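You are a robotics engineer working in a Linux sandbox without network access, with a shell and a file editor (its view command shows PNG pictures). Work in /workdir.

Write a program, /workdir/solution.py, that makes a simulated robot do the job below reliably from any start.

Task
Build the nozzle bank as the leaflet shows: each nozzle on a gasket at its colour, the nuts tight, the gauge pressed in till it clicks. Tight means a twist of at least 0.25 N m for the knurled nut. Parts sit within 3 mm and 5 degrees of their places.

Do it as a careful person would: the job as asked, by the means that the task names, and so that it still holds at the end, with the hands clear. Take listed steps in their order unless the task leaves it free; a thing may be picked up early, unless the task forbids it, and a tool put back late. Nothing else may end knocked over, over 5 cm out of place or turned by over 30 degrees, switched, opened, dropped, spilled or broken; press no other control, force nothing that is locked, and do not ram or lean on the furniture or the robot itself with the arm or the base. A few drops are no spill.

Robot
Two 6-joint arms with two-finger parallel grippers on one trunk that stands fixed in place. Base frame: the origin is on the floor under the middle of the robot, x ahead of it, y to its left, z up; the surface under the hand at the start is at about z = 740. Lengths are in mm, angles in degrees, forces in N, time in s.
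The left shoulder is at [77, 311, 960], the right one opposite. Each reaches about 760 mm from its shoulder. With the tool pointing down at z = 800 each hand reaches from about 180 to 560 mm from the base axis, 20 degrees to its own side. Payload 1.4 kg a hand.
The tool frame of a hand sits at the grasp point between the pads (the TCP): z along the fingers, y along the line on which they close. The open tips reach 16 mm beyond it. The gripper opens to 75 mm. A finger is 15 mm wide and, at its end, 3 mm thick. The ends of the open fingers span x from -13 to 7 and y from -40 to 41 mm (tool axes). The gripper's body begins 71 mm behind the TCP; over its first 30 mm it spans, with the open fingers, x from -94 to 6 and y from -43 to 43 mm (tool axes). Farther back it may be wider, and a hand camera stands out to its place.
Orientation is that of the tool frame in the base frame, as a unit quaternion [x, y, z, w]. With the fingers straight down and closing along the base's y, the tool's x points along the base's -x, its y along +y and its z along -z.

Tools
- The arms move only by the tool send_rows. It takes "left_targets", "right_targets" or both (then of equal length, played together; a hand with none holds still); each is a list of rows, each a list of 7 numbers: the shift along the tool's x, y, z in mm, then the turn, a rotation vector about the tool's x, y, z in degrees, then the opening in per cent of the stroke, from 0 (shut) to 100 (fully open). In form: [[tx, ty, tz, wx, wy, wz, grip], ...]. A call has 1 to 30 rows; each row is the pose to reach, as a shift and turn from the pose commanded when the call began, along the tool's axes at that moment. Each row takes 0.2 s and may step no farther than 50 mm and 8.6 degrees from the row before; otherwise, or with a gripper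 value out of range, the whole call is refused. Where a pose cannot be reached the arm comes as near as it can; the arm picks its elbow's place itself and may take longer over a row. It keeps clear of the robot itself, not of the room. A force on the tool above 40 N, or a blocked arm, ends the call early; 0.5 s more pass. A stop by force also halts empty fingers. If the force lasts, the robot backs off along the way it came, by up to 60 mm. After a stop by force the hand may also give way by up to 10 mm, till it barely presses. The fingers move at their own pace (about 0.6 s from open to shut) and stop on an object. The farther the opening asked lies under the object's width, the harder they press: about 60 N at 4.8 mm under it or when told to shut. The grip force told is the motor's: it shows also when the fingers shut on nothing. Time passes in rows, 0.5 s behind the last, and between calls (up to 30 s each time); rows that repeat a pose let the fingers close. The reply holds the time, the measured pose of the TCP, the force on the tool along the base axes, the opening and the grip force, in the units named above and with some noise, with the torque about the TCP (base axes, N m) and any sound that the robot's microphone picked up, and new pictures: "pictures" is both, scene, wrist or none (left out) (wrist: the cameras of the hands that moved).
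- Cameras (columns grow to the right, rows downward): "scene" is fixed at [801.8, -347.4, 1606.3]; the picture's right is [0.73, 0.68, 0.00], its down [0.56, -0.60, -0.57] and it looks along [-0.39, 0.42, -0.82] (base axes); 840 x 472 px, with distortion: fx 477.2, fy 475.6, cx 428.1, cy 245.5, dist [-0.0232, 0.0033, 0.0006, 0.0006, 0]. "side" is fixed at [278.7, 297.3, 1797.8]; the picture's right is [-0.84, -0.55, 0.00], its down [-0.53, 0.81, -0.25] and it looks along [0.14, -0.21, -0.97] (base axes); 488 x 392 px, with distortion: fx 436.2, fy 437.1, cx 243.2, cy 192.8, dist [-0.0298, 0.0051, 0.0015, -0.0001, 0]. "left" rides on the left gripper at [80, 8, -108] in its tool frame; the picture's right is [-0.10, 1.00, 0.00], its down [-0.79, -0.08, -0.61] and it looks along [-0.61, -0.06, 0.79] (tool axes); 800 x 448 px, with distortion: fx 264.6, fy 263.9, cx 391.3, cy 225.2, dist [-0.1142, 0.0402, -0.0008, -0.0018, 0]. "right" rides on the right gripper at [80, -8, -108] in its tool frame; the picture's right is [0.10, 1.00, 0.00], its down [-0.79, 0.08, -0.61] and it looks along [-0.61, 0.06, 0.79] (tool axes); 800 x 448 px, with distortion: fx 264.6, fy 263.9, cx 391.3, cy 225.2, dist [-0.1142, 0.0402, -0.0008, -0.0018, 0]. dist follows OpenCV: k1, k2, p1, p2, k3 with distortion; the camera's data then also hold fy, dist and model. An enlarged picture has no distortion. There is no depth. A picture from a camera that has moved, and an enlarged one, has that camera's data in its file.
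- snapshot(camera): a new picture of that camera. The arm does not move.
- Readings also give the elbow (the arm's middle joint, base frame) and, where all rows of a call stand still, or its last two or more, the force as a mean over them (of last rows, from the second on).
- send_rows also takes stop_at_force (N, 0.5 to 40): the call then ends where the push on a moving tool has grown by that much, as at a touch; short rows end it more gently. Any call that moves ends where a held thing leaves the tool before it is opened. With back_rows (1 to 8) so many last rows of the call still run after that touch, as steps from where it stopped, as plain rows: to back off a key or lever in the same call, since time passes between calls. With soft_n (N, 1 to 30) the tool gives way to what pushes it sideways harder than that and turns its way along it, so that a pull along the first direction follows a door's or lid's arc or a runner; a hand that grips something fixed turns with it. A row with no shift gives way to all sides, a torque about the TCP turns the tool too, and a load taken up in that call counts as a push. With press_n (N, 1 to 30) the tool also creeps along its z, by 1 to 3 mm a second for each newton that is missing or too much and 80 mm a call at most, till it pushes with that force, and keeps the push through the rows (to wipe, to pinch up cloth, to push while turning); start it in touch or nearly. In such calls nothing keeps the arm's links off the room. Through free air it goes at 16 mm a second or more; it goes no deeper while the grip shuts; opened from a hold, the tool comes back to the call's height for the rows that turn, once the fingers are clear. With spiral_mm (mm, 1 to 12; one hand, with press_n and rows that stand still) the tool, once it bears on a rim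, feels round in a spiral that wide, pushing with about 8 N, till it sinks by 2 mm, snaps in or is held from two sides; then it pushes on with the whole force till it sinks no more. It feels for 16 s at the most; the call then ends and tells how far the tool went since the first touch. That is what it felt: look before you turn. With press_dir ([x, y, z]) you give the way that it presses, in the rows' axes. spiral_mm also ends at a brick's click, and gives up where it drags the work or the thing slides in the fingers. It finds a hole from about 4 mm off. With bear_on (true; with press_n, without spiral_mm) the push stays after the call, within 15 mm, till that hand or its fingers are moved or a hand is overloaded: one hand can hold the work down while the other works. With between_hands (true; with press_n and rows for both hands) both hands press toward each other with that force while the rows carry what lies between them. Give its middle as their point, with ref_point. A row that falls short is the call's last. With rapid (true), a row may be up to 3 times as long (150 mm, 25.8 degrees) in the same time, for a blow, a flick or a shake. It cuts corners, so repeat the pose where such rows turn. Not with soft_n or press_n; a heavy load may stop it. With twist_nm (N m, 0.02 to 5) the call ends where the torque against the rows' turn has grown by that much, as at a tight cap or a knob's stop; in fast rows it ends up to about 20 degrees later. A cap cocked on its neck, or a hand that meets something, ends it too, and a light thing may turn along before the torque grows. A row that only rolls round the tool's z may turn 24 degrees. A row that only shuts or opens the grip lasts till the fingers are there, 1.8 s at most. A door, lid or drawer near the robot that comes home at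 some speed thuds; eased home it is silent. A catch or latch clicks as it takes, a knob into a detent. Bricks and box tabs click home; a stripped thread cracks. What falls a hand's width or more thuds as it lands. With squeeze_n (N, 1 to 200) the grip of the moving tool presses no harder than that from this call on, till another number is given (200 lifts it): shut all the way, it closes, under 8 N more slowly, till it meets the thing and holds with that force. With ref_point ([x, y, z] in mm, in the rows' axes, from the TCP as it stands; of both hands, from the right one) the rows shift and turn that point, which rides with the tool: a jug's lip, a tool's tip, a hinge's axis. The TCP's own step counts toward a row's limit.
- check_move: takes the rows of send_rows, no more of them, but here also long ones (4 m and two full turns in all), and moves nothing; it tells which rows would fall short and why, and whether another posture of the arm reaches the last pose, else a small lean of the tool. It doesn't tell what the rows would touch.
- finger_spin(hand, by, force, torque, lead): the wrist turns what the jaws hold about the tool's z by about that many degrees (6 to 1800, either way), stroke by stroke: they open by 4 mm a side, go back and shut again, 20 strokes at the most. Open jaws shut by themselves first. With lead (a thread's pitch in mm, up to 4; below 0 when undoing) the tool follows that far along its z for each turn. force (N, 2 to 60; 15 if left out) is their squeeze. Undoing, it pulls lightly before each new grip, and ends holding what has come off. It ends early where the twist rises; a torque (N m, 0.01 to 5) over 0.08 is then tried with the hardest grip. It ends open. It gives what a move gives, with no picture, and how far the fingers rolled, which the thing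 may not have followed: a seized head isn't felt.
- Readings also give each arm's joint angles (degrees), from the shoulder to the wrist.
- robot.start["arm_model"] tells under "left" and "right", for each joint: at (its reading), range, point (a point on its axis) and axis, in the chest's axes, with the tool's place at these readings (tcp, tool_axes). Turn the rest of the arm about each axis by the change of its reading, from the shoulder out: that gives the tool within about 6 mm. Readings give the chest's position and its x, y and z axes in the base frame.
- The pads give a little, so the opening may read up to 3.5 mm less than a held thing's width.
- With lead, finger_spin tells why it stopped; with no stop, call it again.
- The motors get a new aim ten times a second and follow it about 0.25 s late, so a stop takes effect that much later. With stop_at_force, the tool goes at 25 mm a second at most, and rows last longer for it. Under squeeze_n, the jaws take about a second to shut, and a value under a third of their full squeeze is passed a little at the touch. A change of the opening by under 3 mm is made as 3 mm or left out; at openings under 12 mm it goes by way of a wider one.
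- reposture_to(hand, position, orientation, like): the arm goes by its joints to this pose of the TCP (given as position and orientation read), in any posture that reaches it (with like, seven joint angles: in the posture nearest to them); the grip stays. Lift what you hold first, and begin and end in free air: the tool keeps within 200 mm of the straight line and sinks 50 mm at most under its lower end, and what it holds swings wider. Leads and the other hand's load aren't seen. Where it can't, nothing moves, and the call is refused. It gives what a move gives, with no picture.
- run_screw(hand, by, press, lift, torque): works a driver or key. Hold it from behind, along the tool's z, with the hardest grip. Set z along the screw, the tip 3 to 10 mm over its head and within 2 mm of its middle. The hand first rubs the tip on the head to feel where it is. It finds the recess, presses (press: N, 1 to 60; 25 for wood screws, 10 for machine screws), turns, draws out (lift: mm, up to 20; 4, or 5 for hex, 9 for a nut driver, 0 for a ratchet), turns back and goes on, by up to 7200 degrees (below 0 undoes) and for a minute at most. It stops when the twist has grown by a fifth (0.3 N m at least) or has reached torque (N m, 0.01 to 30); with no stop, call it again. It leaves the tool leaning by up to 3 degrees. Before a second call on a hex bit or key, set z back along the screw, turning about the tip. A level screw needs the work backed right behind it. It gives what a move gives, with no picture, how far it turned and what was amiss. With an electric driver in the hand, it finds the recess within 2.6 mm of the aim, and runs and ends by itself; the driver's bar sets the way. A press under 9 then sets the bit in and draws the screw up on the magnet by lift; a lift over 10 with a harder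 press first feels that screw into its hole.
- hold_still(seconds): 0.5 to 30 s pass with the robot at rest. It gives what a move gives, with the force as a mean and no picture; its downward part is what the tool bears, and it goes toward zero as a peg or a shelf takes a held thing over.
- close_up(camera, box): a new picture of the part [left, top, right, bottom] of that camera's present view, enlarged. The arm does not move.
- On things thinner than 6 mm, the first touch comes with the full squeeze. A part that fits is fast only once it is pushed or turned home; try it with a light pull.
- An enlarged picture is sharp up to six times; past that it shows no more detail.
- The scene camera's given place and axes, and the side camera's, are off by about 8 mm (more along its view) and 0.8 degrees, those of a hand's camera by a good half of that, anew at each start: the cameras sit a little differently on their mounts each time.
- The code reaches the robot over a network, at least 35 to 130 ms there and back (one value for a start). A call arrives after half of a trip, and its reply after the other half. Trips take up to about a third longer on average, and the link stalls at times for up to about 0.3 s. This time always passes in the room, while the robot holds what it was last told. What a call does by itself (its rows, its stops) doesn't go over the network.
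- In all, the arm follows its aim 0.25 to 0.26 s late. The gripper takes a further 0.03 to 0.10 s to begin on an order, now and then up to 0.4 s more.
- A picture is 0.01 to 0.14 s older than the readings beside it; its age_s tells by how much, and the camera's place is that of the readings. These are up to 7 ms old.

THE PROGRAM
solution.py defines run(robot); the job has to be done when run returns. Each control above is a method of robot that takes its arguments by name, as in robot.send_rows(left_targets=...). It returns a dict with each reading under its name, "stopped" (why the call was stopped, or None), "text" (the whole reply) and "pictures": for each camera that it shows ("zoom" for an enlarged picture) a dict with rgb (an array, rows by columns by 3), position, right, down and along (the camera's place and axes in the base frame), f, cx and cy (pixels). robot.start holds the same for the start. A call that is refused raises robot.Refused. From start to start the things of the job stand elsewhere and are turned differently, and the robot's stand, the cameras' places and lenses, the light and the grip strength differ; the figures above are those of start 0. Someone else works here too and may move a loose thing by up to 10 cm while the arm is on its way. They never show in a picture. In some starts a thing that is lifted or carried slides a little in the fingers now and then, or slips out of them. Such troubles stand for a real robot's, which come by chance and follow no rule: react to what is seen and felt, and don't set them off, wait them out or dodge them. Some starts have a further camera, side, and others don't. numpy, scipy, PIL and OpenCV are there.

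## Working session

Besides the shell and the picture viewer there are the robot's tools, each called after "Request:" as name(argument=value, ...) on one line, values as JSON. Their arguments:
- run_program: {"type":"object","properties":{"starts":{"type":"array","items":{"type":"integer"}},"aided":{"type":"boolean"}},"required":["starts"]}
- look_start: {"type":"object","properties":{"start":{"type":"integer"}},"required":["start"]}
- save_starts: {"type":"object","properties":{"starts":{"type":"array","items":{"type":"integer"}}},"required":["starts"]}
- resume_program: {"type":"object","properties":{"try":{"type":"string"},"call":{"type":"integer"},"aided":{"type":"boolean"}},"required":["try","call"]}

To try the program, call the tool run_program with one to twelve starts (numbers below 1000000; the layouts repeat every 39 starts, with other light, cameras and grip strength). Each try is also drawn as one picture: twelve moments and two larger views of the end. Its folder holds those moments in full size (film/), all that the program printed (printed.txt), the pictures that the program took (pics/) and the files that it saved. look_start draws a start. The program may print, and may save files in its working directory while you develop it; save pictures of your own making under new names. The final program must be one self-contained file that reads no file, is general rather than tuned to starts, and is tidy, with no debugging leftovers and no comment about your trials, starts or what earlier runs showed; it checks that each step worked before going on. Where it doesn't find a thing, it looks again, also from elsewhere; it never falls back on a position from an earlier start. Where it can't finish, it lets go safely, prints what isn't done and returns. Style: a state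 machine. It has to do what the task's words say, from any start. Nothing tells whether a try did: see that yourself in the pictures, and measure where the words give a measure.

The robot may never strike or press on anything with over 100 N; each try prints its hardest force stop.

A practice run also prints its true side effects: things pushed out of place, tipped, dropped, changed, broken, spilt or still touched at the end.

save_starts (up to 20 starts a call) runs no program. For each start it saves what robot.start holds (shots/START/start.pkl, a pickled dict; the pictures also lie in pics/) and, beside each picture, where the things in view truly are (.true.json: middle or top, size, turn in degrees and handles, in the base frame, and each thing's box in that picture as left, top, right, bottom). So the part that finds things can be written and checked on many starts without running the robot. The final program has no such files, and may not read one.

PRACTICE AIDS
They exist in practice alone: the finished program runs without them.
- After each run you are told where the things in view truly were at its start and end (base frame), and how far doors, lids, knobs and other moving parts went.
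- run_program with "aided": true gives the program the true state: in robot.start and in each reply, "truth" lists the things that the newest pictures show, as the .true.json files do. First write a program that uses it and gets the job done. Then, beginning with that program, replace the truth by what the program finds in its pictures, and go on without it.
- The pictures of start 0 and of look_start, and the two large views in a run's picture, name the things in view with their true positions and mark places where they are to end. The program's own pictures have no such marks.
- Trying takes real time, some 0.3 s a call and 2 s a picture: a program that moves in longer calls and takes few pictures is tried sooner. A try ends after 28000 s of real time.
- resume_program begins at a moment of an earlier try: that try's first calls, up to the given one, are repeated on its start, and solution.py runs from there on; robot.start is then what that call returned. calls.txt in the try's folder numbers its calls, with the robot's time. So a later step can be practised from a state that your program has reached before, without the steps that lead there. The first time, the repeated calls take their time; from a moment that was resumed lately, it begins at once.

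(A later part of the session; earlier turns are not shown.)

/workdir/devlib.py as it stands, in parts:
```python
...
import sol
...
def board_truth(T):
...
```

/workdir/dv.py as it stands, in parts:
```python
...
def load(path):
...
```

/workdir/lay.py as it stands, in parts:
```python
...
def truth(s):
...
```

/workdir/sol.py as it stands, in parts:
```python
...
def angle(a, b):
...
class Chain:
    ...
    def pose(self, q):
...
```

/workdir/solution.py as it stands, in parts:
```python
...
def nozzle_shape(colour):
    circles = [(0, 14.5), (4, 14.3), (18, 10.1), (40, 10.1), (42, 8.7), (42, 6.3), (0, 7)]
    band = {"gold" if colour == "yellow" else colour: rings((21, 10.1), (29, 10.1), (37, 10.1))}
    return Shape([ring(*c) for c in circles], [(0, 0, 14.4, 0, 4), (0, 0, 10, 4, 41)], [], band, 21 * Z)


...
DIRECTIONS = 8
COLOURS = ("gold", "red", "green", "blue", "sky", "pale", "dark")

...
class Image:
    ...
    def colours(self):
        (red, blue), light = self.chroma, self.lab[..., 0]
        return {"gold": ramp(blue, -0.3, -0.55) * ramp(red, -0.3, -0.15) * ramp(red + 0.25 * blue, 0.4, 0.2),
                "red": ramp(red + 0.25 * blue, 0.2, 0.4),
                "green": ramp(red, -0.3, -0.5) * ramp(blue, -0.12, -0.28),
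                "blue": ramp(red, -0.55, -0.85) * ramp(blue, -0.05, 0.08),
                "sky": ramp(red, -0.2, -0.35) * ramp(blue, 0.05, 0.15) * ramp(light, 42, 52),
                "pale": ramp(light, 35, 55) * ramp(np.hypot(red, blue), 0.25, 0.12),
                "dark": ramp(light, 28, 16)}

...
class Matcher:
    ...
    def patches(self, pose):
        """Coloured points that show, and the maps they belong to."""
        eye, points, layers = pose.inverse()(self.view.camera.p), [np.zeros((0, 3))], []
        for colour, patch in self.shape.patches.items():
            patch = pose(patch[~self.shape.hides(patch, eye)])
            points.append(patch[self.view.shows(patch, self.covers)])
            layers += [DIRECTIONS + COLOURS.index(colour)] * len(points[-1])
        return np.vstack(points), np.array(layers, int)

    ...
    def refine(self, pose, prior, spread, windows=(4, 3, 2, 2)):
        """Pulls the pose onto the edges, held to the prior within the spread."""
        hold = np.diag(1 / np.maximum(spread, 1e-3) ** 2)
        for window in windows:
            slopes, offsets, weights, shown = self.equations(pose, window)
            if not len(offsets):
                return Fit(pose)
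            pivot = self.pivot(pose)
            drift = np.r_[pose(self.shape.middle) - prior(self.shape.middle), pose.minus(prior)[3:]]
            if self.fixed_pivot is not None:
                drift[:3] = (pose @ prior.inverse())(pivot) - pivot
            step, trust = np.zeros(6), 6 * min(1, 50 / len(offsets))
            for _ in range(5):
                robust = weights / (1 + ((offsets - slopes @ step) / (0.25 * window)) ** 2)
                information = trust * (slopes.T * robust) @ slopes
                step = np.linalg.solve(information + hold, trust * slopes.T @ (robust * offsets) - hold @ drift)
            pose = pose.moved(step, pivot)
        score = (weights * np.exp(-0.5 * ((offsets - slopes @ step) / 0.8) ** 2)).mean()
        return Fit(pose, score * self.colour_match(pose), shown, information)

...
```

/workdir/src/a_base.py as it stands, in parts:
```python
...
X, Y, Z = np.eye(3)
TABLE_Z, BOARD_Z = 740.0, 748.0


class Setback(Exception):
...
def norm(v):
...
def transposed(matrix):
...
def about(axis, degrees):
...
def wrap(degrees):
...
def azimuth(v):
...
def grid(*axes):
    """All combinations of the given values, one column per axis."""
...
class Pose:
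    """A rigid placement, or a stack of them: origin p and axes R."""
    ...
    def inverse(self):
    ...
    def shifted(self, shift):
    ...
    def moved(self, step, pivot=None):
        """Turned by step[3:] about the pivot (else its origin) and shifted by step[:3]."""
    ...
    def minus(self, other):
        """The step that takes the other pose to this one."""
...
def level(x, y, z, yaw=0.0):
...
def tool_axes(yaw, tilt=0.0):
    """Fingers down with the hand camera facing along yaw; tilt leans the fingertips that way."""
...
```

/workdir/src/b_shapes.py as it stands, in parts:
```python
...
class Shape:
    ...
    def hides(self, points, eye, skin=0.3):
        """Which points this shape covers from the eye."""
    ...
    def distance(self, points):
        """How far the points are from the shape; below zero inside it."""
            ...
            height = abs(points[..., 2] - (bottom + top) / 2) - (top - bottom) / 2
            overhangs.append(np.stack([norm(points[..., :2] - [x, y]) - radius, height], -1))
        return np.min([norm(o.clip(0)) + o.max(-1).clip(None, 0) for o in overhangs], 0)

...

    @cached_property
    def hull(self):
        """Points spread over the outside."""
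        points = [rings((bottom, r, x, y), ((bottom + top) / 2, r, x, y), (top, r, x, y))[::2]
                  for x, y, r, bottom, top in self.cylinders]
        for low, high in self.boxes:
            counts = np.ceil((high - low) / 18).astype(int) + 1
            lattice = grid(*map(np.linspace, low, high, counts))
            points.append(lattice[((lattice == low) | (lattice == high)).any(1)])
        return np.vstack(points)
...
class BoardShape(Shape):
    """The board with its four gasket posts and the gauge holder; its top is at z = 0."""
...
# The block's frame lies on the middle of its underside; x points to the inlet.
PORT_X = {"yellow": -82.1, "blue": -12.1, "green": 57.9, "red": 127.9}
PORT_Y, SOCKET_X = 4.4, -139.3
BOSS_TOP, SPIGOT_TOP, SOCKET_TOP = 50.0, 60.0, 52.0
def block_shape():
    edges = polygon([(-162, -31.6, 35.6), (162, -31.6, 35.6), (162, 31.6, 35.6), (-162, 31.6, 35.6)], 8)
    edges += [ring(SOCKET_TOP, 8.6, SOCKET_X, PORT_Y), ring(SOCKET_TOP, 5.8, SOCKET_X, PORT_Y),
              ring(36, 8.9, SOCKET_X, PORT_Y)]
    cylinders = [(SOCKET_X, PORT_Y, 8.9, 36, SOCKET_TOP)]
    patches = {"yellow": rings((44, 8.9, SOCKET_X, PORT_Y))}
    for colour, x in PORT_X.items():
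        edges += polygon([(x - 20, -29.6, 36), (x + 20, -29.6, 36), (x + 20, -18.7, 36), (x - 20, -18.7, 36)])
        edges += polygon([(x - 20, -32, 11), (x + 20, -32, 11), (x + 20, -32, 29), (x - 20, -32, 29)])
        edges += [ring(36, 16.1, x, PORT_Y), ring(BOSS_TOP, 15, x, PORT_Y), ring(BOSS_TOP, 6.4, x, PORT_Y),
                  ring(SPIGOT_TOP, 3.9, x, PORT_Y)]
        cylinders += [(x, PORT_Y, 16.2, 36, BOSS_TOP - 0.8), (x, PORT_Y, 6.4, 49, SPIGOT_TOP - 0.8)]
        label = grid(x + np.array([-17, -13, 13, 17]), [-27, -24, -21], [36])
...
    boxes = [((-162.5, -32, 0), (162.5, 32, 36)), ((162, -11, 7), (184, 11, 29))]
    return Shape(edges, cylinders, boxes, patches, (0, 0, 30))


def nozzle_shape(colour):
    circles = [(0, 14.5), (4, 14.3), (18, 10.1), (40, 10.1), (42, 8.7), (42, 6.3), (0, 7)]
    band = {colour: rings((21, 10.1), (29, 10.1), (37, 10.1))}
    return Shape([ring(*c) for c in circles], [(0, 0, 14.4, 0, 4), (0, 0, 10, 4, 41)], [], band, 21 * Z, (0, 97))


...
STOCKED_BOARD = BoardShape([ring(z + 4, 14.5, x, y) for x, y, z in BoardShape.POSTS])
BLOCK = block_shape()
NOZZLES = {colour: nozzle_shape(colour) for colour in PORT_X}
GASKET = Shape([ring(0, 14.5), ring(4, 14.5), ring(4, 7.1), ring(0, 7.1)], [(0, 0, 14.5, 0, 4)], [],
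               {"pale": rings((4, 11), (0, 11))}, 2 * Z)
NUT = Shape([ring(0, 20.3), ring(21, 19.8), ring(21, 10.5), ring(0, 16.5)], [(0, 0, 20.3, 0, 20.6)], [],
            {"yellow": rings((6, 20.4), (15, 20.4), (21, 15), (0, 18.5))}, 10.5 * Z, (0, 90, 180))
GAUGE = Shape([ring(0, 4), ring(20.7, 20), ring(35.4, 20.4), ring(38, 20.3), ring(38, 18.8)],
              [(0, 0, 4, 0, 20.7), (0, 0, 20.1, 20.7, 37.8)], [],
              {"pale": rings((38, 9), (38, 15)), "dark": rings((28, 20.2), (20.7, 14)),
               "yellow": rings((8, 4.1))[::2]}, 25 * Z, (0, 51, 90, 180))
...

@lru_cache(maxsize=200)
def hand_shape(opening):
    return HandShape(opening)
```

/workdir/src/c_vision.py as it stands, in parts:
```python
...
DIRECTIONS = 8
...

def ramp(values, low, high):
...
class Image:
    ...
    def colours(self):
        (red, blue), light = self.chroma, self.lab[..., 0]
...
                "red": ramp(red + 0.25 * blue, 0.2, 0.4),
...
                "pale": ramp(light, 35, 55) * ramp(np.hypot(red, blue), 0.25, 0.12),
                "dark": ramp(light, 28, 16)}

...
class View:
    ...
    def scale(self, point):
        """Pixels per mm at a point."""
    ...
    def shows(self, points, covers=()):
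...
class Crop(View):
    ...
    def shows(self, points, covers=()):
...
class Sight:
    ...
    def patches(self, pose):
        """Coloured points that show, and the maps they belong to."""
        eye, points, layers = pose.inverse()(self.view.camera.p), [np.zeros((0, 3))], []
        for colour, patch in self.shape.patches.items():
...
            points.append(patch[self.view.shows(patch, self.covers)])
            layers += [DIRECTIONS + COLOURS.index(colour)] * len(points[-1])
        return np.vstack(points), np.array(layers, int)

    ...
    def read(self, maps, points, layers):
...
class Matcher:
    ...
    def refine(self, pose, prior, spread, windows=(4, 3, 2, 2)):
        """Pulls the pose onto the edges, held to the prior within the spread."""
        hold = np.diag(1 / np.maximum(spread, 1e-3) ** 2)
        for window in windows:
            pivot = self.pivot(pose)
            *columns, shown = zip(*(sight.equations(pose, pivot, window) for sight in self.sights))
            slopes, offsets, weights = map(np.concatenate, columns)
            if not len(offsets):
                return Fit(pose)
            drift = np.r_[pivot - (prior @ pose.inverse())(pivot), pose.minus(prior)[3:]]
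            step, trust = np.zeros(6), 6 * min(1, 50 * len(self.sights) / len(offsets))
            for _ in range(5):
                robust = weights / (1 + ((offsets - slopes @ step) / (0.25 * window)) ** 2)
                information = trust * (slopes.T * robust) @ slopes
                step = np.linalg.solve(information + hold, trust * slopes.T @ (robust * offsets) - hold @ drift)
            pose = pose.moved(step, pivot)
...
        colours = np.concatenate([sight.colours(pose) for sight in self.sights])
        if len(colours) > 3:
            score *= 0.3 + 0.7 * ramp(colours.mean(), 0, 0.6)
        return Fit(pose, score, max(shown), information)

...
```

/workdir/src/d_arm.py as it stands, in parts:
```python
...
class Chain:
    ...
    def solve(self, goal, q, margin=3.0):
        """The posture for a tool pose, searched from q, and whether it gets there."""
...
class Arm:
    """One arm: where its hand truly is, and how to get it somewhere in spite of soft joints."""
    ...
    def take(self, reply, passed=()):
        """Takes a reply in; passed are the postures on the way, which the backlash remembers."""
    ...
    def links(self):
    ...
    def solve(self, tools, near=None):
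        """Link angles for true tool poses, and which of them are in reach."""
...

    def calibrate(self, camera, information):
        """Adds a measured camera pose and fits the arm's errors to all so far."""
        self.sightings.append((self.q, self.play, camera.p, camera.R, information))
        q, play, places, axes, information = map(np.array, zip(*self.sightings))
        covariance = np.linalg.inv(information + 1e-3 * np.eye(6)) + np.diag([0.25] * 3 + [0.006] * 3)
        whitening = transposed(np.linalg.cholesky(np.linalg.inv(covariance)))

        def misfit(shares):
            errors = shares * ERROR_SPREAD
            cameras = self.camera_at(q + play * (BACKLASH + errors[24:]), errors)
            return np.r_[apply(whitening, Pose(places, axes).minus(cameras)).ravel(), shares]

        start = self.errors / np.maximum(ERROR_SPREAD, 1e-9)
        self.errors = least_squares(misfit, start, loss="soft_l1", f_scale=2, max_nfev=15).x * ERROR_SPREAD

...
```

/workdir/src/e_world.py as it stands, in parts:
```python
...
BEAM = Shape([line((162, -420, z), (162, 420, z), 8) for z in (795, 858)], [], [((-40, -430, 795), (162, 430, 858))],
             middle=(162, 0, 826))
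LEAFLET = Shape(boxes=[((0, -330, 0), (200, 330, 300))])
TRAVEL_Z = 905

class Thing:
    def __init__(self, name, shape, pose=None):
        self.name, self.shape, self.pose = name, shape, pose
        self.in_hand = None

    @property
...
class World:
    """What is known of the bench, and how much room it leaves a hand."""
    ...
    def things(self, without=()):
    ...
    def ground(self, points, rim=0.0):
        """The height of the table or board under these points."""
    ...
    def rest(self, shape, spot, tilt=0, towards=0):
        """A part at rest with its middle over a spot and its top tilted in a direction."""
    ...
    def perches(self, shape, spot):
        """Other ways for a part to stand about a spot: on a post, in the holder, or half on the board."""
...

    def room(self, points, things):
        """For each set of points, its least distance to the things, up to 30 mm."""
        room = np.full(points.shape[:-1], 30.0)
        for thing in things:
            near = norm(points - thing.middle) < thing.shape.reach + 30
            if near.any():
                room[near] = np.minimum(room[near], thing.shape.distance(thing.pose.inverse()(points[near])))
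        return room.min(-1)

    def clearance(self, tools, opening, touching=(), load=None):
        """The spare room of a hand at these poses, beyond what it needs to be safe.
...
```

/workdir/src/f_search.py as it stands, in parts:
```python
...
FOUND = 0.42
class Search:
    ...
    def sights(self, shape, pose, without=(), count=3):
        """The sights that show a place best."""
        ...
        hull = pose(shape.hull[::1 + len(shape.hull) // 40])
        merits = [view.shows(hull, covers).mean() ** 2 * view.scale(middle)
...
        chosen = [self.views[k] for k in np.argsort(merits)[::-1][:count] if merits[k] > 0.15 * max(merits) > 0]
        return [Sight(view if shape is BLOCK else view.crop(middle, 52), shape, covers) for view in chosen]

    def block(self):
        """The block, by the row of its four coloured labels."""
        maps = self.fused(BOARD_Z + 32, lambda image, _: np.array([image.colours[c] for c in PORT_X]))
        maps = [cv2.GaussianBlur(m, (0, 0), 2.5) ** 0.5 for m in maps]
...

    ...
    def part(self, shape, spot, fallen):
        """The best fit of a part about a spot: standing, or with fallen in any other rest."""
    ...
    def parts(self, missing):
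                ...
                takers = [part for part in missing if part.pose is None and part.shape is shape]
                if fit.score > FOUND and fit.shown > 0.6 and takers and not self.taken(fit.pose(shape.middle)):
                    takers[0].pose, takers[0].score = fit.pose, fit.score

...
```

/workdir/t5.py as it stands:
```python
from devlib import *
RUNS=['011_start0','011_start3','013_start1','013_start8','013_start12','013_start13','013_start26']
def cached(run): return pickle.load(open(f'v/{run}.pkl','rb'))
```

View /workdir/v/a.png

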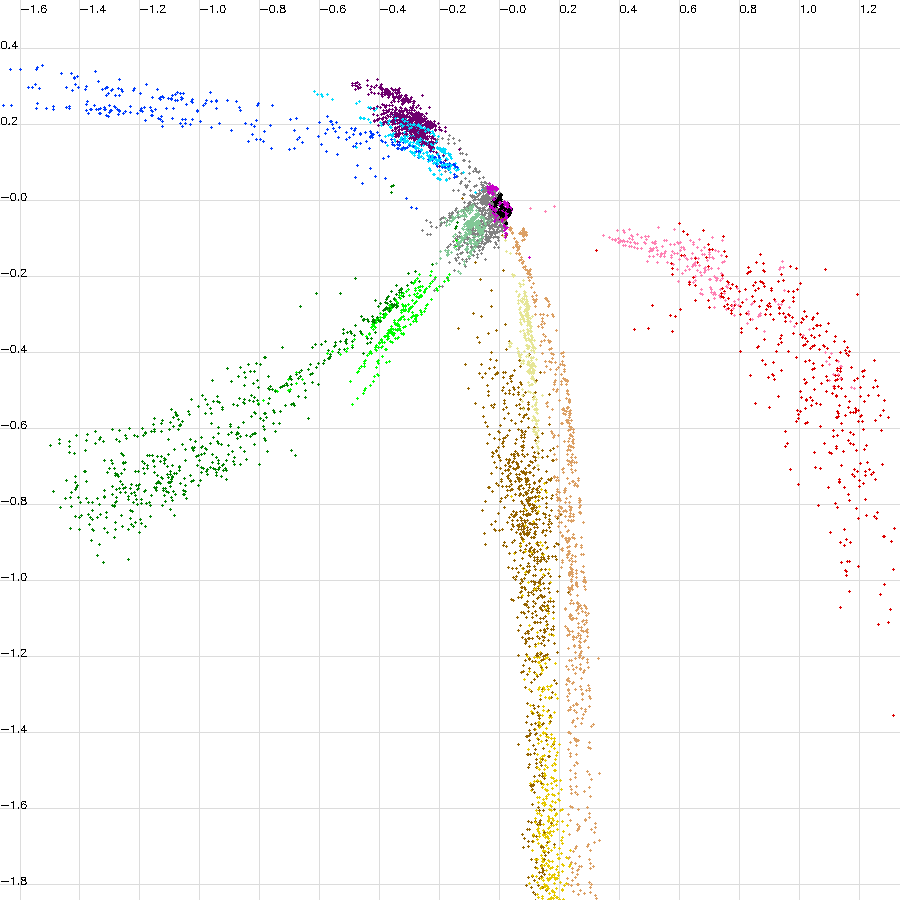

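```bash
cd /workdir && python3 - <<'E'
p='src/c_vision.py'; s=open(p).read()
s=s.replace('COLOURS = ("gold", "red", "green", "blue", "sky", "pale", "dark")','COLOURS = ("yellow", "red", "green", "blue", "pale", "dark")')
i=s.index('        return {"gold": ramp('); j=s.index('                "pale": ramp(')
s=s[:i]+'''        bluish = np.maximum(ramp(red, -0.5, -0.7), ramp(red, -0.12, -0.22) * ramp(light, 48, 58))
        return {"yellow": ramp(blue, -0.15, -0.35) * ramp(red, -0.2, -0.08) * ramp(red + 0.25 * blue, 0.35, 0.2),
                "red": ramp(red + 0.25 * blue, 0.2, 0.4),
                "green": ramp(red, -0.17, -0.3) * ramp(blue, -0.14, -0.25),
                "blue": bluish * ramp(blue, 0, 0.08),
'''+s[j:]
s=s.replace('''            patch = pose(patch[~self.shape.hides(patch, eye)])
''','''            facing = angle(self.shape.outward(patch), eye - patch) < 70
            patch = pose(patch[facing & ~self.shape.hides(patch, eye)])
''')
s=s.replace('''        score = (weights * np.exp(-0.5 * ((offsets - slopes @ step) / 0.8) ** 2)).mean()
''','''        score = (weights * np.exp(-0.5 * ((offsets - slopes @ step) / 0.8) ** 2)).sum() / (len(offsets) + 12)
''')
open(p,'w').write(s)
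p='src/b_shapes.py'; s=open(p).read()
s=s.replace('''LABELS = {"yellow": "gold", "blue": "sky", "green": "green", "red": "red"}\n''','')
s=s.replace('patches[LABELS[colour]] = np.vstack([label, patches.get(LABELS[colour], label[:0])])','patches[colour] = np.vstack([label, patches.get(colour, label[:0])])')
s=s.replace('{"gold" if colour == "yellow" else colour: rings','{colour: rings').replace('"gold"','"yellow"')
s=s.replace('''    @cached_property
    def hull(self):''','''    def outward(self, points):
        """The directions of the surface at these points."""
        return np.stack([self.distance(points + d) - self.distance(points - d) for d in np.eye(3)], -1)

    @cached_property
    def hull(self):''')
open(p,'w').write(s)
p='src/f_search.py'; s=open(p).read()
s=s.replace("for c in LABELS.values()","for c in PORT_X")
s=s.replace('''        merits = [view.shows(hull, covers).mean() ** 2 * view.scale(middle) for view in self.views]
''','''        merits = [view.shows(hull, covers).mean() ** 2 * view.scale(middle)
                  * np.clip(angle(view.camera.p - middle, Z), 15, 35) for view in self.views]
''')
s=s.replace("if fit.score > FOUND and takers","if fit.score > FOUND and fit.shown > 0.6 and takers")
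open(p,'w').write(s)
E
python3 t6.py
```

```text
011_start3 block 0.62 [-0.3  -2.18  1.27] 0.2 0.5 3
   gas 0.71 0/2 | gas 0.70 1/4 | gas 0.69 0/3 | gas 0.61 0/1 | yel 0.59 1/1 | blu 0.66 2/1 | gre 0.66 1/2 | red 0.53 1/2 | nut 0.74 1/2 | nut 0.73 1/-2 | nut 0.68 1/3 | nut 0.67 1/4 | gau 0.57 2/1 24
013_start1 block 0.64 [-0.66  2.39  1.37] 0.3 0.1 2
   gas 0.70 1/3 | gas 0.69 0/3 | gas 0.68 0/5 | gas 0.67 0/3 | yel 0.63 1/0 | blu 0.70 0/1 | gre 0.56 2/-0 | red 0.49 3/-0 | nut 0.77 1/0 | nut 0.72 2/3 | nut 0.68 0/-0 | nut 0.65 3/3 | gau 0.50 1/3 28
013_start8 block 0.66 [-0.55 -1.56  1.87] -0.3 0.6 2
   gas 0.73 1/3 | gas 0.71 1/3 | gas 0.67 1/3 | gas 0.67 1/3 | yel 0.67 2/1 | blu 0.46 1/1 | gre 0.67 1/0 | red 0.59 2/3 | nut 0.74 1/1 | nut 0.62 2/4 | nut 0.61 2/-1 | nut 0.59 2/3 | gau 0.45 2/-2 20
013_start12 block 0.7 [-1.    2.49  1.27] 0.2 0.1 2
   gas 0.67 0/3 | gas 0.67 1/4 | gas 0.67 1/2 | gas 0.66 1/2 | yel 0.65 1/0 | blu 0.55 1/-2 | gre 0.60 2/1 | red 0.54 2/4 | nut 0.80 1/1 | nut 0.63 1/4 | nut 0.57 1/3 | nut 0.56 1/3 | gau 0.43 3/5 15
013_start13 block 0.73 [-0.69  2.86  0.96] -0.0 0.1 2
   gas 0.73 1/3 | gas 0.73 0/4 | gas 0.70 1/2 | gas 0.69 1/2 | yel 0.66 1/1 | blu 0.67 1/1 | gre 0.63 1/1 | red 0.67 2/0 | nut 0.82 1/1 | nut 0.71 1/3 | nut 0.70 1/3 | nut 0.68 1/2 | gau 0.59 2/0 17
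013_start26 block 0.75 [-1.96  2.82  1.02] 0.3 0.2 2
   gas 0.72 1/2 | gas 0.72 2/3 | gas 0.71 1/4 | gas 0.69 0/4 | yel 0.66 1/0 | blu 0.61 2/0 | gre 0.67 2/1 | red 0.53 2/1 | nut 0.71 2/3 | nut 0.70 1/4 | nut 0.69 1/4 | nut 0.67 1/4 | gau 0.46 4/4 20
```

```bash
cd /workdir && python3 - <<'E'
p='src/e_world.py'; s=open(p).read()
s=s.replace('''        self.in_hand = None
''','''        self.in_hand = None   # its pose in the tool frame while it is held
        self.port = None      # where on the block it has been seen to sit
        self.fast = False     # screwed tight or clicked in
''')
s=s.replace('''    def room(self, points, things):''','''    def at_rest(self, shape, pose):
        """The way of resting that a fitted pose stands for."""
        middle = pose(shape.middle)
        tilt = min(shape.rests, key=lambda rest: abs(rest - pose.tilt))
        ways = [self.rest(shape, middle, tilt, azimuth(pose.axis)), *self.perches(shape, middle)]
        ways = [way.shifted((middle - way(shape.middle)) * [1, 1, 0]) for way in ways]
        gaps = [norm(way(shape.middle) - middle) / 3.5 + angle(way.axis, pose.axis) / 9 for way in ways]
        way = ways[np.argmin(gaps)]
        return way if min(gaps) < 1.3 and abs(way.tilt - tilt) < 1 else pose

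    def room(self, points, things):''')
open(p,'w').write(s)
p='src/f_search.py'; s=open(p).read()
s=s.replace("takers[0].pose, takers[0].score = fit.pose, fit.score","takers[0].pose = self.world.at_rest(shape, fit.pose)")
open(p,'w').write(s)
E
cat > src/g_plan.py <<'E'


# ---------------------------------------------------------------------------- planning

class Grip:
    """How a round thing is taken: across its width, at a height, with that point of the pads."""

    def __init__(self, width, height, pad, squeeze, above, place=(0, 0)):
        self.width, self.squeeze, self.opening = width, squeeze, width + 13
        self.point, self.pad = np.array([*place, height]), np.array([pad[0], 0, pad[1]])
        self.above = above   # how far back the fingertips are clear of its top

    def in_hand(self, lean, spin=0.0):
        """The thing in the tool frame; lean is the tool's tilt when the thing stands upright."""
        return Pose(self.pad, transposed(tool_axes(spin, lean))) @ Pose(-self.point)


GRIPS = {GASKET: Grip(29, 2, (1.5, 12.5), 5, 8), NUT: Grip(40.6, 12, (0.5, 9.5), 25, 19),
         GAUGE: Grip(41, 29.5, (0.5, 9.5), 200, 18), BLOCK: Grip(32.5, 43.5, (1, 10.5), 200, 15, (PORT_X["blue"], PORT_Y)),
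         **{shape: Grip(20, 30, (0.5, 9.5), 20, 21) for shape in NOZZLES.values()}}
LOOK_BACK = 45   # how far back along the fingers a hand stands to look at its work


class Seat:
    """A place on the block: the part's height there, and that at which it meets its guide."""

    def __init__(self, port, shape):
        self.port, self.x = port, PORT_X.get(port, SOCKET_X)
        heights = {GASKET: (BOSS_TOP, SPIGOT_TOP), NUT: (48, 96), GAUGE: (36, SOCKET_TOP)}
        self.height, self.entry = heights.get(shape, (BOSS_TOP + 4, SPIGOT_TOP))

    def pose(self, block, height=None):
        return block.pose @ Pose([self.x, PORT_Y, self.height if height is None else height])


class Holds:
    """The ways for an arm to have its fingers round a thing at a pose, each with a cost."""

    def __init__(self, world, arm, thing, pose, touching, rise=20, leans=range(-180, 180, 6)):
        grip = GRIPS[thing.shape]
        if thing.shape is not BLOCK:
            pose = Pose(pose.p, about(Z, azimuth(pose.axis)) @ about(Y, pose.tilt))
        leans, spins = grid(leans, range(0, 360, 10)).T
        tools = pose @ grip.in_hand(leans, spins).inverse()
        wrist = tools.p + tools.R @ [-44, 0, -180] - arm.base
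        roll = wrap(azimuth(tools.R[..., 1]) - 90 - azimuth(wrist))
        keep = (tools.tilt > 117) & (abs(tools.R[:, 2, 1]) < 0.42) & (abs(roll) < 125) & (norm(wrist) < 620)
        self.arm, self.leans, self.spins, self.tools = arm, leans[keep], spins[keep], tools[keep]
        self.costs, self.links = np.zeros(keep.sum()), np.zeros((keep.sum(), 6))
        self.demand(world, lambda: self.tools, grip.opening, touching)
        self.demand(world, lambda: self.tools.shifted(rise * Z), grip.opening, touching)
        self.demand(world, lambda: self.tools.shifted(-LOOK_BACK * self.tools.axis), grip.opening, touching)
        if len(self):
            lowest = self.tools(hand_shape(round(grip.width)).fingers)
            sunk = (world.ground(lowest) - lowest[..., 2]).max(1)
            self.costs += (180 - self.tools.tilt) / 25 + 3 * abs(self.tools.R[:, 2, 1]) + sunk.clip(0)
            self.keep(sunk < 3.5)

    def __len__(self):
        return len(self.costs)

    def keep(self, chosen):
        for name in ("leans", "spins", "tools", "costs", "links"):
            setattr(self, name, getattr(self, name)[chosen])

    def demand(self, world, tools, opening, touching):
        """Keeps the holds for which the arm reaches these tool poses with room to spare."""
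        if len(self):
            room = world.clearance(tools(), opening, touching)
            self.costs += np.clip(1 - room / 10, 0, 1) ** 2
            self.keep(room > 0)
        if len(self):
            self.links, reached = self.arm.solve(tools(), self.links if self.links.any() else None)
            self.costs += self.arm.strain(self.links)
            self.keep(reached & self.arm.clears_itself(self.links, opening))


class Transfer:
    """One pick and place: the arm, the tool at both ends, and the seat if it ends on the block."""

    def __init__(self, takes, k, puts, n, cost, seat):
        self.arm, self.take, self.put, self.cost, self.seat = takes.arm, takes.tools[k], puts.tools[n], cost, seat


class Planner:
    def __init__(self, world, arms):
        self.world, self.arms = world, arms

    def holds(self, part, pose, seat=None):
        touching = [part] + [p for p in self.world.parts if seat and p.port == seat.port]
        touching += [self.world.block] * bool(seat or part.port)
        rise = seat.entry - seat.height + 20 if seat else 22
        home, part.pose = part.pose, None if pose is not part.pose else pose
        found = [Holds(self.world, arm, part, pose, touching, rise) for arm in self.arms]
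        part.pose = home
        return found

    @staticmethod
    def pair(takes, puts, slack, seat=None):
        """The cheapest transfer whose leans at both ends differ by no more than the slack."""
        found = []
        for a, b in zip(takes, puts):
            gaps = abs(wrap(a.leans[:, None] - b.leans))
            costs = np.where(gaps <= slack, a.costs[:, None] + b.costs + gaps / 4, np.inf)
            if np.isfinite(costs).any():
                k, n = np.unravel_index(costs.argmin(), costs.shape)
                found.append(Transfer(a, k, b, n, costs[k, n], seat))
        return min(found, key=lambda transfer: transfer.cost, default=None)

    def free_spots(self, part, avoid=()):
        """Open, level places in easy reach and well apart, the best first."""
        spots = grid(np.arange(290, 521, 15), np.arange(-480, 481, 15), [755])
        others = [t for t in self.world.things([part, self.world.board]) + list(avoid)]
        stands = self.world.board.pose([*BoardShape.POSTS, BoardShape.HOLDER])
        gaps = [t.shape.distance(t.pose.inverse()(spots)) - 15 * (t.shape is BLOCK) for t in others]
        gaps = np.min(gaps + [norm(spots - stand) - 13 for stand in stands], 0)
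        reach = np.min([norm((spots - arm.base)[:, :2]) for arm in self.arms], 0)
        level_ground = self.world.ground(spots, 38) == self.world.ground(spots, -30)
        costs = 3 * (90 - gaps).clip(0) + 2 * (abs(reach - 350) - 50).clip(0) + 0.4 * norm(spots - part.middle)
        chosen = []
        for k in np.argsort(costs):
            if gaps[k] > 45 and level_ground[k] and all(norm(spots[k] - spot) > 75 for spot in chosen):
                chosen.append(spots[k])
        return chosen[:12]

    def next_transfer(self, part, seat, avoid=()):
        """Brings the part to its seat, or to a better stand first; with no seat, out of the way."""
        takes = self.holds(part, part.pose)
        if not any(map(len, takes)):
            return None
        goal = self.holds(part, seat.pose(self.world.block), seat) if seat else None
        direct = self.pair(takes, goal, 0, seat) if seat else None
        if direct and direct.cost < 9:
            return direct
        slack = 0 if part.shape is GAUGE else 13
        spots, stands = self.free_spots(part, avoid), []
        for spot in spots:
            stands.append(self.holds(part, self.world.rest(part.shape, spot)))
            first = self.pair(takes, stands[-1], slack)
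            second = self.pair(stands[-1], goal, 0) if seat else first
            if first and second and (not direct or max(first.cost, second.cost) < direct.cost - 1.5):
                return first
        if direct or part.pose.tilt < 30:
            return direct
        for spot, tilt, towards in product(spots[:4], part.shape.rests[1:], range(0, 360, 45)):
            lying = self.holds(part, self.world.rest(part.shape, spot, tilt, towards))
            first = self.pair(takes, lying, 13)
            if first and (not seat or any(self.pair(lying, stand, slack) for stand in stands)):
                return first
        return None

    # The block.

    def in_reach(self, poses):
        """How hard these poses of the block are to work at; infinite where a nut cannot be spun."""
        ports = poses([[x, PORT_Y, 0] for x in (*PORT_X.values(), SOCKET_X)])
        reach = np.array([norm((ports - arm.base)[..., :2]) for arm in self.arms])
        near_beam = ports[..., 0] - self.world.fixtures[0].middle[0]
        fine = (reach.min(0)[..., :4].max(-1) < 455) & (near_beam.min(-1) > 95)
        costs = (reach - 500).clip(0).sum((0, -1)) / 120 + (140 - near_beam).clip(0).sum(-1) / 70
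        return np.where(fine, costs, np.inf)

    def stations(self):
        """Places for the block on the table before the board, the best first, with the parts in the way."""
        block, parts = self.world.block, [p for p in self.world.parts if p.pose is not None and not p.port]
        quarter = 90 * np.sign(block.pose.yaw)
        x, y, yaw = grid(np.arange(260, 400, 8), np.arange(-140, 141, 14), quarter + np.arange(-32, 33, 8)).T
        poses = Pose(np.c_[x, y, np.full(len(x), TABLE_Z)], about(Z, yaw))
        corners = self.world.board.pose.inverse()(poses(grid([-163, 184], [-32, 32], [0])))[..., 0]
        costs = self.in_reach(poses) + abs(wrap(yaw - block.pose.yaw)) / 40
        costs[(corners.max(1) > -BoardShape.HALF[0] - 14) | (corners.min(1) < TABLE_FRONT + 15)] = np.inf
        gaps = BLOCK.distance(poses.inverse()([p.middle for p in parts])) - [p.shape.reach for p in parts]
        weights = np.array([9 if p.shape is GAUGE else 4 for p in parts])
        costs += (np.where(gaps < 16, 1, 0.4 * (1 - gaps / 45).clip(0)) * weights).sum(1)
        return [(poses[k], [p for p, gap in zip(parts, gaps[k]) if gap < 16])
                for k in np.argsort(costs)[:25] if np.isfinite(costs[k])]

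    def carry_height(self, station):
        """How high the block's underside must be on its way to a station."""
        start, hull = self.world.block.pose, BLOCK.hull[BLOCK.hull[:, 2] < 8]
        way = start.moved(np.linspace(0, 1, 16)[:, None] * station.minus(start))(hull).reshape(-1, 3)
        below = [p for p in self.world.things([self.world.block, self.world.board])
                 if norm((way - p.middle)[:, :2]).min() < p.shape.reach + 18]
        return max([BOARD_Z + 20] + [p.pose(p.shape.hull)[:, 2].max() for p in below]) + 18

    def block_transfer(self, station):
        block, height, found = self.world.block, self.carry_height(station), []
        for arm in self.arms:
            holds = Holds(self.world, arm, block, block.pose, [block], 4, range(0, 63, 4))
            move = station @ block.pose.inverse()
            for lift in (height - TABLE_Z, 0):
                holds.demand(self.world, lambda: (move @ holds.tools).shifted(lift * Z), GRIPS[BLOCK].opening, [block])
            if len(holds):
                holds.costs += 2.5 * np.sin(np.radians(holds.spins - 90)) ** 2
                k = holds.costs.argmin()
                found.append(Transfer(holds, k, holds, k, holds.costs[k], None))
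                found[-1].put = move @ holds.tools[k]
        return min(found, key=lambda transfer: transfer.cost, default=None)
E
python3 - <<'E'
p='/workdir/src/a_base.py'; s=open(p).read()
s=s.replace("lru_cache\n","lru_cache\nfrom itertools import product\n",1).replace("TABLE_Z, BOARD_Z = 740.0, 748.0\n","TABLE_Z, BOARD_Z = 740.0, 748.0\nTABLE_FRONT = -405.0   # the table's near edge, from the middle of the board\n")
open(p,'w').write(s)
p='/workdir/src/d_arm.py'; s=open(p).read()
s=s.replace('''    def calibrate(self''','''    def strain(self, links):
        """A cost that grows as a posture nears the joints' limits or the end of the reach."""
        spare = np.minimum(links - self.chain.low, self.chain.high - [0, 0, 23, 0, 0, 0] - links)
        return ((1 - spare / [15, 15, 25, 15, 15, 25]).clip(0) ** 2).sum(-1)

    def clears_itself(self, links, opening):
        """Whether the robot, going by its own readings, finds the hand clear of its beam."""
        hand = hand_shape(round(opening))
        return BEAM.distance(self.chain.pose(links)(np.vstack([hand.body, hand.fingers]))).min(-1) > 5

    def calibrate(self''')
open(p,'w').write(s)
p='/workdir/src/e_world.py'; s=open(p).read()
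i=s.index("BEAM = "); j=s.index("TRAVEL_Z = ")
fix=s[i:j]; s=s[:i]+s[j:]; open(p,'w').write(s)
p='/workdir/src/b_shapes.py'; s=open(p).read()
s=s.replace("BLOCK = block_shape()\n",fix+"BLOCK = block_shape()\n"); open(p,'w').write(s)
E
cat > t9.py <<'E'
from devlib import *
class R: pass
def world(s):
    T=truth(s); r=R(); r.start=pickle.load(open(f'shots/{s}/start.pkl','rb')); W=World(board_truth(T)); A=[Arm(r,h) for h in ('left','right')]
    rng=np.random.default_rng(s)
    for t in T:
        n=t['name']; c=np.array(t['centre'],float)
        if 'block' in n: W.block.pose=level(*c[:2],748,t['yaw'])@Pose([-11,0,0]); continue
        p=[p for p in W.parts if p.name in n and p.pose is None and 'board' not in n]
        if not p: continue
        p=p[0]; h=19 if p.shape is GAUGE else p.shape.middle[2]
        if t['tilt']>45: p.pose=W.rest(p.shape,c,97,rng.uniform(0,360))
        elif t['tilt']>2: p.pose=W.perches(p.shape,c)[-4]
        else: p.pose=Pose(c-h*Z)
    return W,A
def desc(t): return f"{t.arm.name[0]}{180-t.take.tilt:.0f}>{180-t.put.tilt:.0f}:{t.cost:.1f}"
def stage(W,p,t):
    pose=t.put@t.take.inverse()@p.pose; tilt=min(p.shape.rests,key=lambda r:abs(r-pose.tilt)); p.pose=W.rest(p.shape,pose(p.shape.middle),tilt,azimuth(pose.axis))
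if __name__=='__main__':
  for s in map(int,sys.argv[1:]):
    W,A=world(s); P=Planner(W,A); t0=time.time(); out=[]
    for st,bl in P.stations():
        t=P.block_transfer(st)
        if t: break
    if not t: out.append('NO BLOCK'); st,bl=P.stations()[0]
    out.append(f"st {st.p[:2]} {st.yaw:.0f} h{P.carry_height(st)-740:.0f} {desc(t) if t else ''} blockers {[p.name for p in bl]}")
    for p in bl:
        t=P.next_transfer(p,None,[Thing('x',BLOCK,st)]); out.append(desc(t) if t else 'NOMOVE')
        if t: stage(W,p,t)
    W.block.pose=st
    for group in (W.gaskets,W.nozzles,W.nuts,[W.gauge]):
        out.append('|')
        ports=sorted(PORT_X,key=lambda c:-st([PORT_X[c],0,0])[1]) if len(group)>1 else ['socket']
        for port in ports:
            seat=Seat(port,group[0].shape); c=[p for p in group if not p.port and p.pose is not None and (group is not W.nozzles or port in p.name)]
            if not c: out.append('absent'); continue
            p=max(c,key=lambda p:p.middle[1]) ; o=[]
            for k in range(4):
                t=P.next_transfer(p,seat); o.append(desc(t) if t else f'FAIL{p.middle}')
                if not t or t.seat: break
                stage(W,p,t)
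            out.append('+'.join(o)); p.port=port; p.pose=seat.pose(W.block)
    print(s,' '.join(out),f'{time.time()-t0:.0f}s',flush=True)
E
(python3 t9.py 0 1 2 3 4 5 6 7 8 9 10 11 12 13 14 > v/o1.txt 2>&1 & OMP_NUM_THREADS=1 python3 t9.py 15 16 17 18 19 20 21 22 23 24 25 26 27 28 > v/o2.txt 2>&1; wait; cat v/o1.txt v/o2.txt)
```

```text
0 st [308. -14.] -114 h56 l24>24:1.0 blockers [] | l0>0:0.0 l0>0:0.0 l0>0:0.0 r0>0:0.0 | l0>0:0.0 l0>0:0.0 l0>0:0.0 l0>0:0.0 | r6>12:0.7 r0>0:0.0 r12>12:1.0 r0>0:0.0 | l6>6:0.9 14s
1 st [300. -42.] -90 h67 l8>8:0.3 blockers [] | l0>0:0.0 l0>0:0.0 r0>0:0.0 r0>0:0.0 | l0>0:0.0 l6>6:0.9 l11>11:2.7+l31>54:7.2+l0>0:0.0 l1>1:0.1+l37>60:4.4 | r0>0:0.0 r12>6:0.9 r0>0:0.0 r18>0:0.9 | r0>0:0.2 25s
2 st [308.  42.] 74 h56 r24>24:1.4 blockers [] | l0>0:0.0 l0>0:0.0 r0>0:0.0 r0>0:0.0 | l0>0:0.0 l0>0:0.0 l0>0:0.0 l0>0:0.0 | r18>18:1.9 r0>0:0.0 r0>0:0.0 r0>18:0.7 | r0>0:0.0 13s
3 st [308.  98.] 90 h67 r20>20:0.8 blockers [] | l0>0:0.0 l0>0:0.0 l0>0:0.0 r0>0:0.0 | l0>0:0.0 l0>0:0.0 l6>6:0.6 l0>0:0.0 | l18>0:1.2 r30>30:2.4+r12>12:1.1 r0>0:0.0 r0>0:0.0 | r0>0:0.0 14s
4 st [340.  14.] -98 h56 l36>36:1.5 blockers [] | l0>0:0.0 l0>0:0.0 l0>0:0.4 r0>0:0.0 | l0>0:0.0 l0>0:0.1 l0>0:0.0 l11>11:0.9+l31>54:7.0+l0>0:0.1 | r18>18:1.4 r0>0:0.0 r0>0:0.0 r12>12:1.0 | r18>18:1.4 17s
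5 st [300. -42.] -90 h64 l20>20:0.8 blockers [] | l0>0:0.0 l0>0:0.0 r0>0:0.0 r0>0:0.0 | l0>0:0.0 l0>0:0.0 l0>0:0.0 l18>18:1.4 | r0>0:0.0 r0>0:0.0 r24>24:1.9 r0>0:0.0 | r0>0:0.1 13s
6 st [292. 112.] 98 h67 l8>8:0.3 blockers [] | l0>0:0.1 l0>0:0.0 l0>0:0.0 l0>0:0.0 | l0>0:0.0 l0>0:0.0 l0>0:0.0 l0>0:0.0 | r30>30:2.4 r12>12:1.2 r0>0:0.0 r0>0:0.0 | r0>0:0.0 14s
7 st [292.  14.] -106 h56 l24>24:1.3 blockers [] | l0>0:0.0 l0>0:0.0 r0>0:0.0 r0>0:0.0 | l0>0:0.0 l0>0:0.3 l0>0:0.0 l0>0:0.0 | r0>0:0.0 r0>0:0.0 r0>0:0.0 r0>0:0.0 | r12>12:1.0 13s
8 st [300.  84.] 98 h67 l20>20:1.2 blockers [] | l0>0:0.0 l0>0:0.0 l0>0:0.0 r0>0:0.0 | l0>0:0.0 l0>0:0.0 l0>0:0.0 l0>0:0.0 | l0>0:0.0 r0>0:0.4 r0>0:0.0 r0>18:0.7 | r6>12:0.7 14s
9 st [300.   0.] -90 h56 l24>24:1.3 blockers [] | l0>0:0.0 l0>0:0.0 l0>0:0.3 r0>0:0.0 | l0>0:0.0 l0>0:0.0 l0>0:0.0 l0>0:0.1 | r18>0:0.7 r0>0:0.0 r24>24:1.9 r0>0:0.0 | r12>12:1.0 12s
10 st [308.  84.] 90 h67 l24>24:1.3 blockers [] | l0>0:0.0 l0>0:0.0 l0>0:0.0 r0>0:0.0 | l0>0:0.0 l1>1:0.1+l37>60:4.6 l6>6:0.8 l0>0:0.0 | r24>24:1.9 r0>0:0.7 r0>0:0.0 r0>0:0.1 | r0>0:0.0 18s
11 st [380.  28.] -82 h70 l36>36:1.5 blockers [] | l0>0:0.0 l0>0:0.0 l0>0:0.0 r0>0:0.2 | l0>0:0.0 l0>0:0.0 l0>0:0.0 l12>12:1.3 | l0>0:0.0 r24>24:1.9 r12>12:1.2 r0>0:0.0 | r24>24:1.9 12s
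12 st [300.  28.] -90 h67 l20>20:0.9 blockers [] | l0>0:0.0 l0>0:0.0 r0>0:0.0 r0>0:0.0 | l0>0:0.0 l37>60:4.5 l6>6:0.7 l0>0:0.0 | r18>18:1.8 r0>0:0.0 r0>0:0.0 r0>0:0.0 | r12>12:1.4 13s
13 st [300. 140.] -90 h46 l4>4:0.2 blockers [] | l0>0:0.0 l0>0:0.0 l0>0:0.0 l0>0:0.0 | l0>0:0.0 l6>6:0.9 l0>0:0.0 l31>54:6.5+l0>0:0.0 | l18>18:1.8 r12>12:1.0 r0>0:0.0 r0>0:0.0 | l0>0:0.0 14s
14 st [316.  28.] 98 h67 l24>24:1.1 blockers [] | l0>0:0.0 l0>0:0.0 l0>0:0.0 r0>0:0.0 | l0>0:0.0 l0>0:0.0 l0>0:0.0 l0>0:0.0 | r0>0:0.9 r18>0:0.7 r18>18:1.4 r0>18:0.7 | r0>0:0.0 12s
15 st [292.  84.] -82 h67 l32>32:4.0 blockers [] | l0>0:0.0 l0>0:0.0 r0>0:0.0 r0>0:0.0 | l0>0:0.0 l43>54:4.4 l32>54:8.0+l0>0:0.0 l0>0:0.0 | r12>12:1.3 r0>0:0.0 r0>0:0.4 r0>0:0.0 | l12>12:1.2 13s
16 st [276. -14.] -98 h56 l12>12:1.1 blockers [] | l0>0:0.0 l0>0:0.0 l0>0:0.0 r0>0:0.0 | l0>0:0.0 l0>0:0.0 l5>5:2.1+l37>60:4.4 l0>0:0.0 | r0>0:0.0 r0>0:0.0 r0>0:0.0 r6>12:0.7 | l0>0:0.2 18s
17 st [300. -14.] -90 h64 l44>44:3.7 blockers [] | l0>0:0.0 l0>0:0.0 r0>0:0.4 r0>0:0.0 | l0>0:0.0 l1>1:0.1+l37>60:4.5 l0>0:0.0 l0>0:0.5 | r12>6:0.7 r24>24:1.9 r0>0:0.0 r15>24:2.2 | r6>6:0.5 16s
18 st [300.   0.] -90 h70 l16>16:0.8 blockers [] | l0>0:0.0 l0>0:0.0 l0>0:0.0 l0>0:0.0 | l0>0:0.0 l0>0:0.0 l0>0:0.0 l0>0:0.1 | l0>0:0.0 r24>24:1.9 r0>0:0.0 r12>6:0.7 | r12>12:1.0 12s
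19 st [300.   0.] -90 h70 l8>8:0.3 blockers [] | l0>0:0.0 l0>0:0.0 l0>0:0.0 r0>0:0.0 | l0>0:0.0 l6>6:0.6 l0>0:0.0 l0>0:0.1 | r0>0:0.0 r12>12:1.0 r0>0:0.0 r0>0:0.0 | r12>12:1.0 13s
20 st [308.   0.] 90 h56 l56>56:5.3 blockers [] | l0>0:0.0 l0>0:0.0 l0>0:0.5 r0>0:0.0 | l0>0:0.0 l0>0:0.0 l37>60:4.4 l0>0:0.0 | r24>24:1.9 r0>0:0.0 r30>30:2.4 r6>12:0.7 | r0>0:0.0 11s
21 st [276.  42.] -98 h56 l8>8:0.4 blockers [] | l0>0:0.0 l0>0:0.0 l0>0:0.0 r0>0:0.0 | l0>0:0.0 l0>0:0.0 l0>0:0.0 l0>0:0.0 | r0>0:0.0 r0>0:0.0 r0>0:0.0 r6>12:0.7 | l0>0:0.0 13s
22 st [324.  84.] -106 h67 l28>28:1.2 blockers [] | l0>0:0.0 l0>0:0.0 r0>0:0.0 r0>0:0.0 | l0>0:0.0 l0>0:0.0 l0>0:0.0 l0>0:0.0 | l0>0:0.0 r0>0:0.0 r12>6:0.7 r0>0:0.0 | l6>6:1.0 14s
23 st [340.  42.] 66 h70 l24>24:1.0 blockers [] | l0>0:0.0 l0>0:0.0 l0>0:0.0 l0>0:0.0 | l0>0:0.0 l0>0:0.0 l0>0:0.0 l0>0:0.0 | r24>24:1.9 r6>12:0.8 r0>0:0.0 r0>0:0.3 | r0>0:0.2 13s
24 st [284.   0.] 82 h67 l4>4:0.2 blockers [] | l0>0:0.0 l0>0:0.0 l0>0:0.0 r0>0:0.0 | l0>0:0.0 l0>0:0.0 l0>0:0.2 l0>0:0.0 | r0>0:0.1 r0>0:0.0 r6>12:0.7 r6>12:0.7 | r0>0:0.0 14s
25 st [308.  70.] 90 h67 l16>16:0.6 blockers ['green nozzle'] l0>0:0.0 | l0>0:0.0 l0>0:0.0 l0>0:0.0 r0>0:0.0 | l0>0:0.0 l0>0:0.0 l0>0:0.0 l0>0:0.0 | r24>24:1.9 r0>0:0.3 r0>0:0.0 r6>12:0.7 | r0>0:0.0 14s
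26 st [300.   0.] -90 h64 l24>24:1.3 blockers [] | l0>0:0.0 l0>0:0.0 r0>0:0.2 r0>0:0.0 | l0>0:0.0 l0>0:0.0 l0>0:0.0 l43>54:4.4 | r36>36:2.9 r0>0:0.0 r0>0:0.0 r0>0:0.3 | r12>12:1.0 11s
27 st [284. -42.] 82 h56 r20>20:2.7 blockers [] | l0>0:0.0 l0>0:0.0 r0>0:0.0 r0>0:0.0 | l0>0:0.0 l11>11:2.1+l32>54:7.6+l0>0:0.0 l0>0:0.0 l0>0:0.0 | r0>0:0.0 r0>0:0.0 r0>0:0.0 r0>18:0.7 | r0>0:0.0 18s
28 st [300. -14.] -90 h70 l24>24:1.3 blockers [] | l0>0:0.0 l0>0:0.0 l0>0:0.4 r0>0:0.0 | l0>0:0.0 l1>1:0.1+l31>54:7.0+l0>0:0.0 l0>0:0.0 l0>0:0.5 | r30>30:2.4 r0>0:0.0 r0>0:0.0 r24>24:1.9 | r6>6:0.5 17s
```

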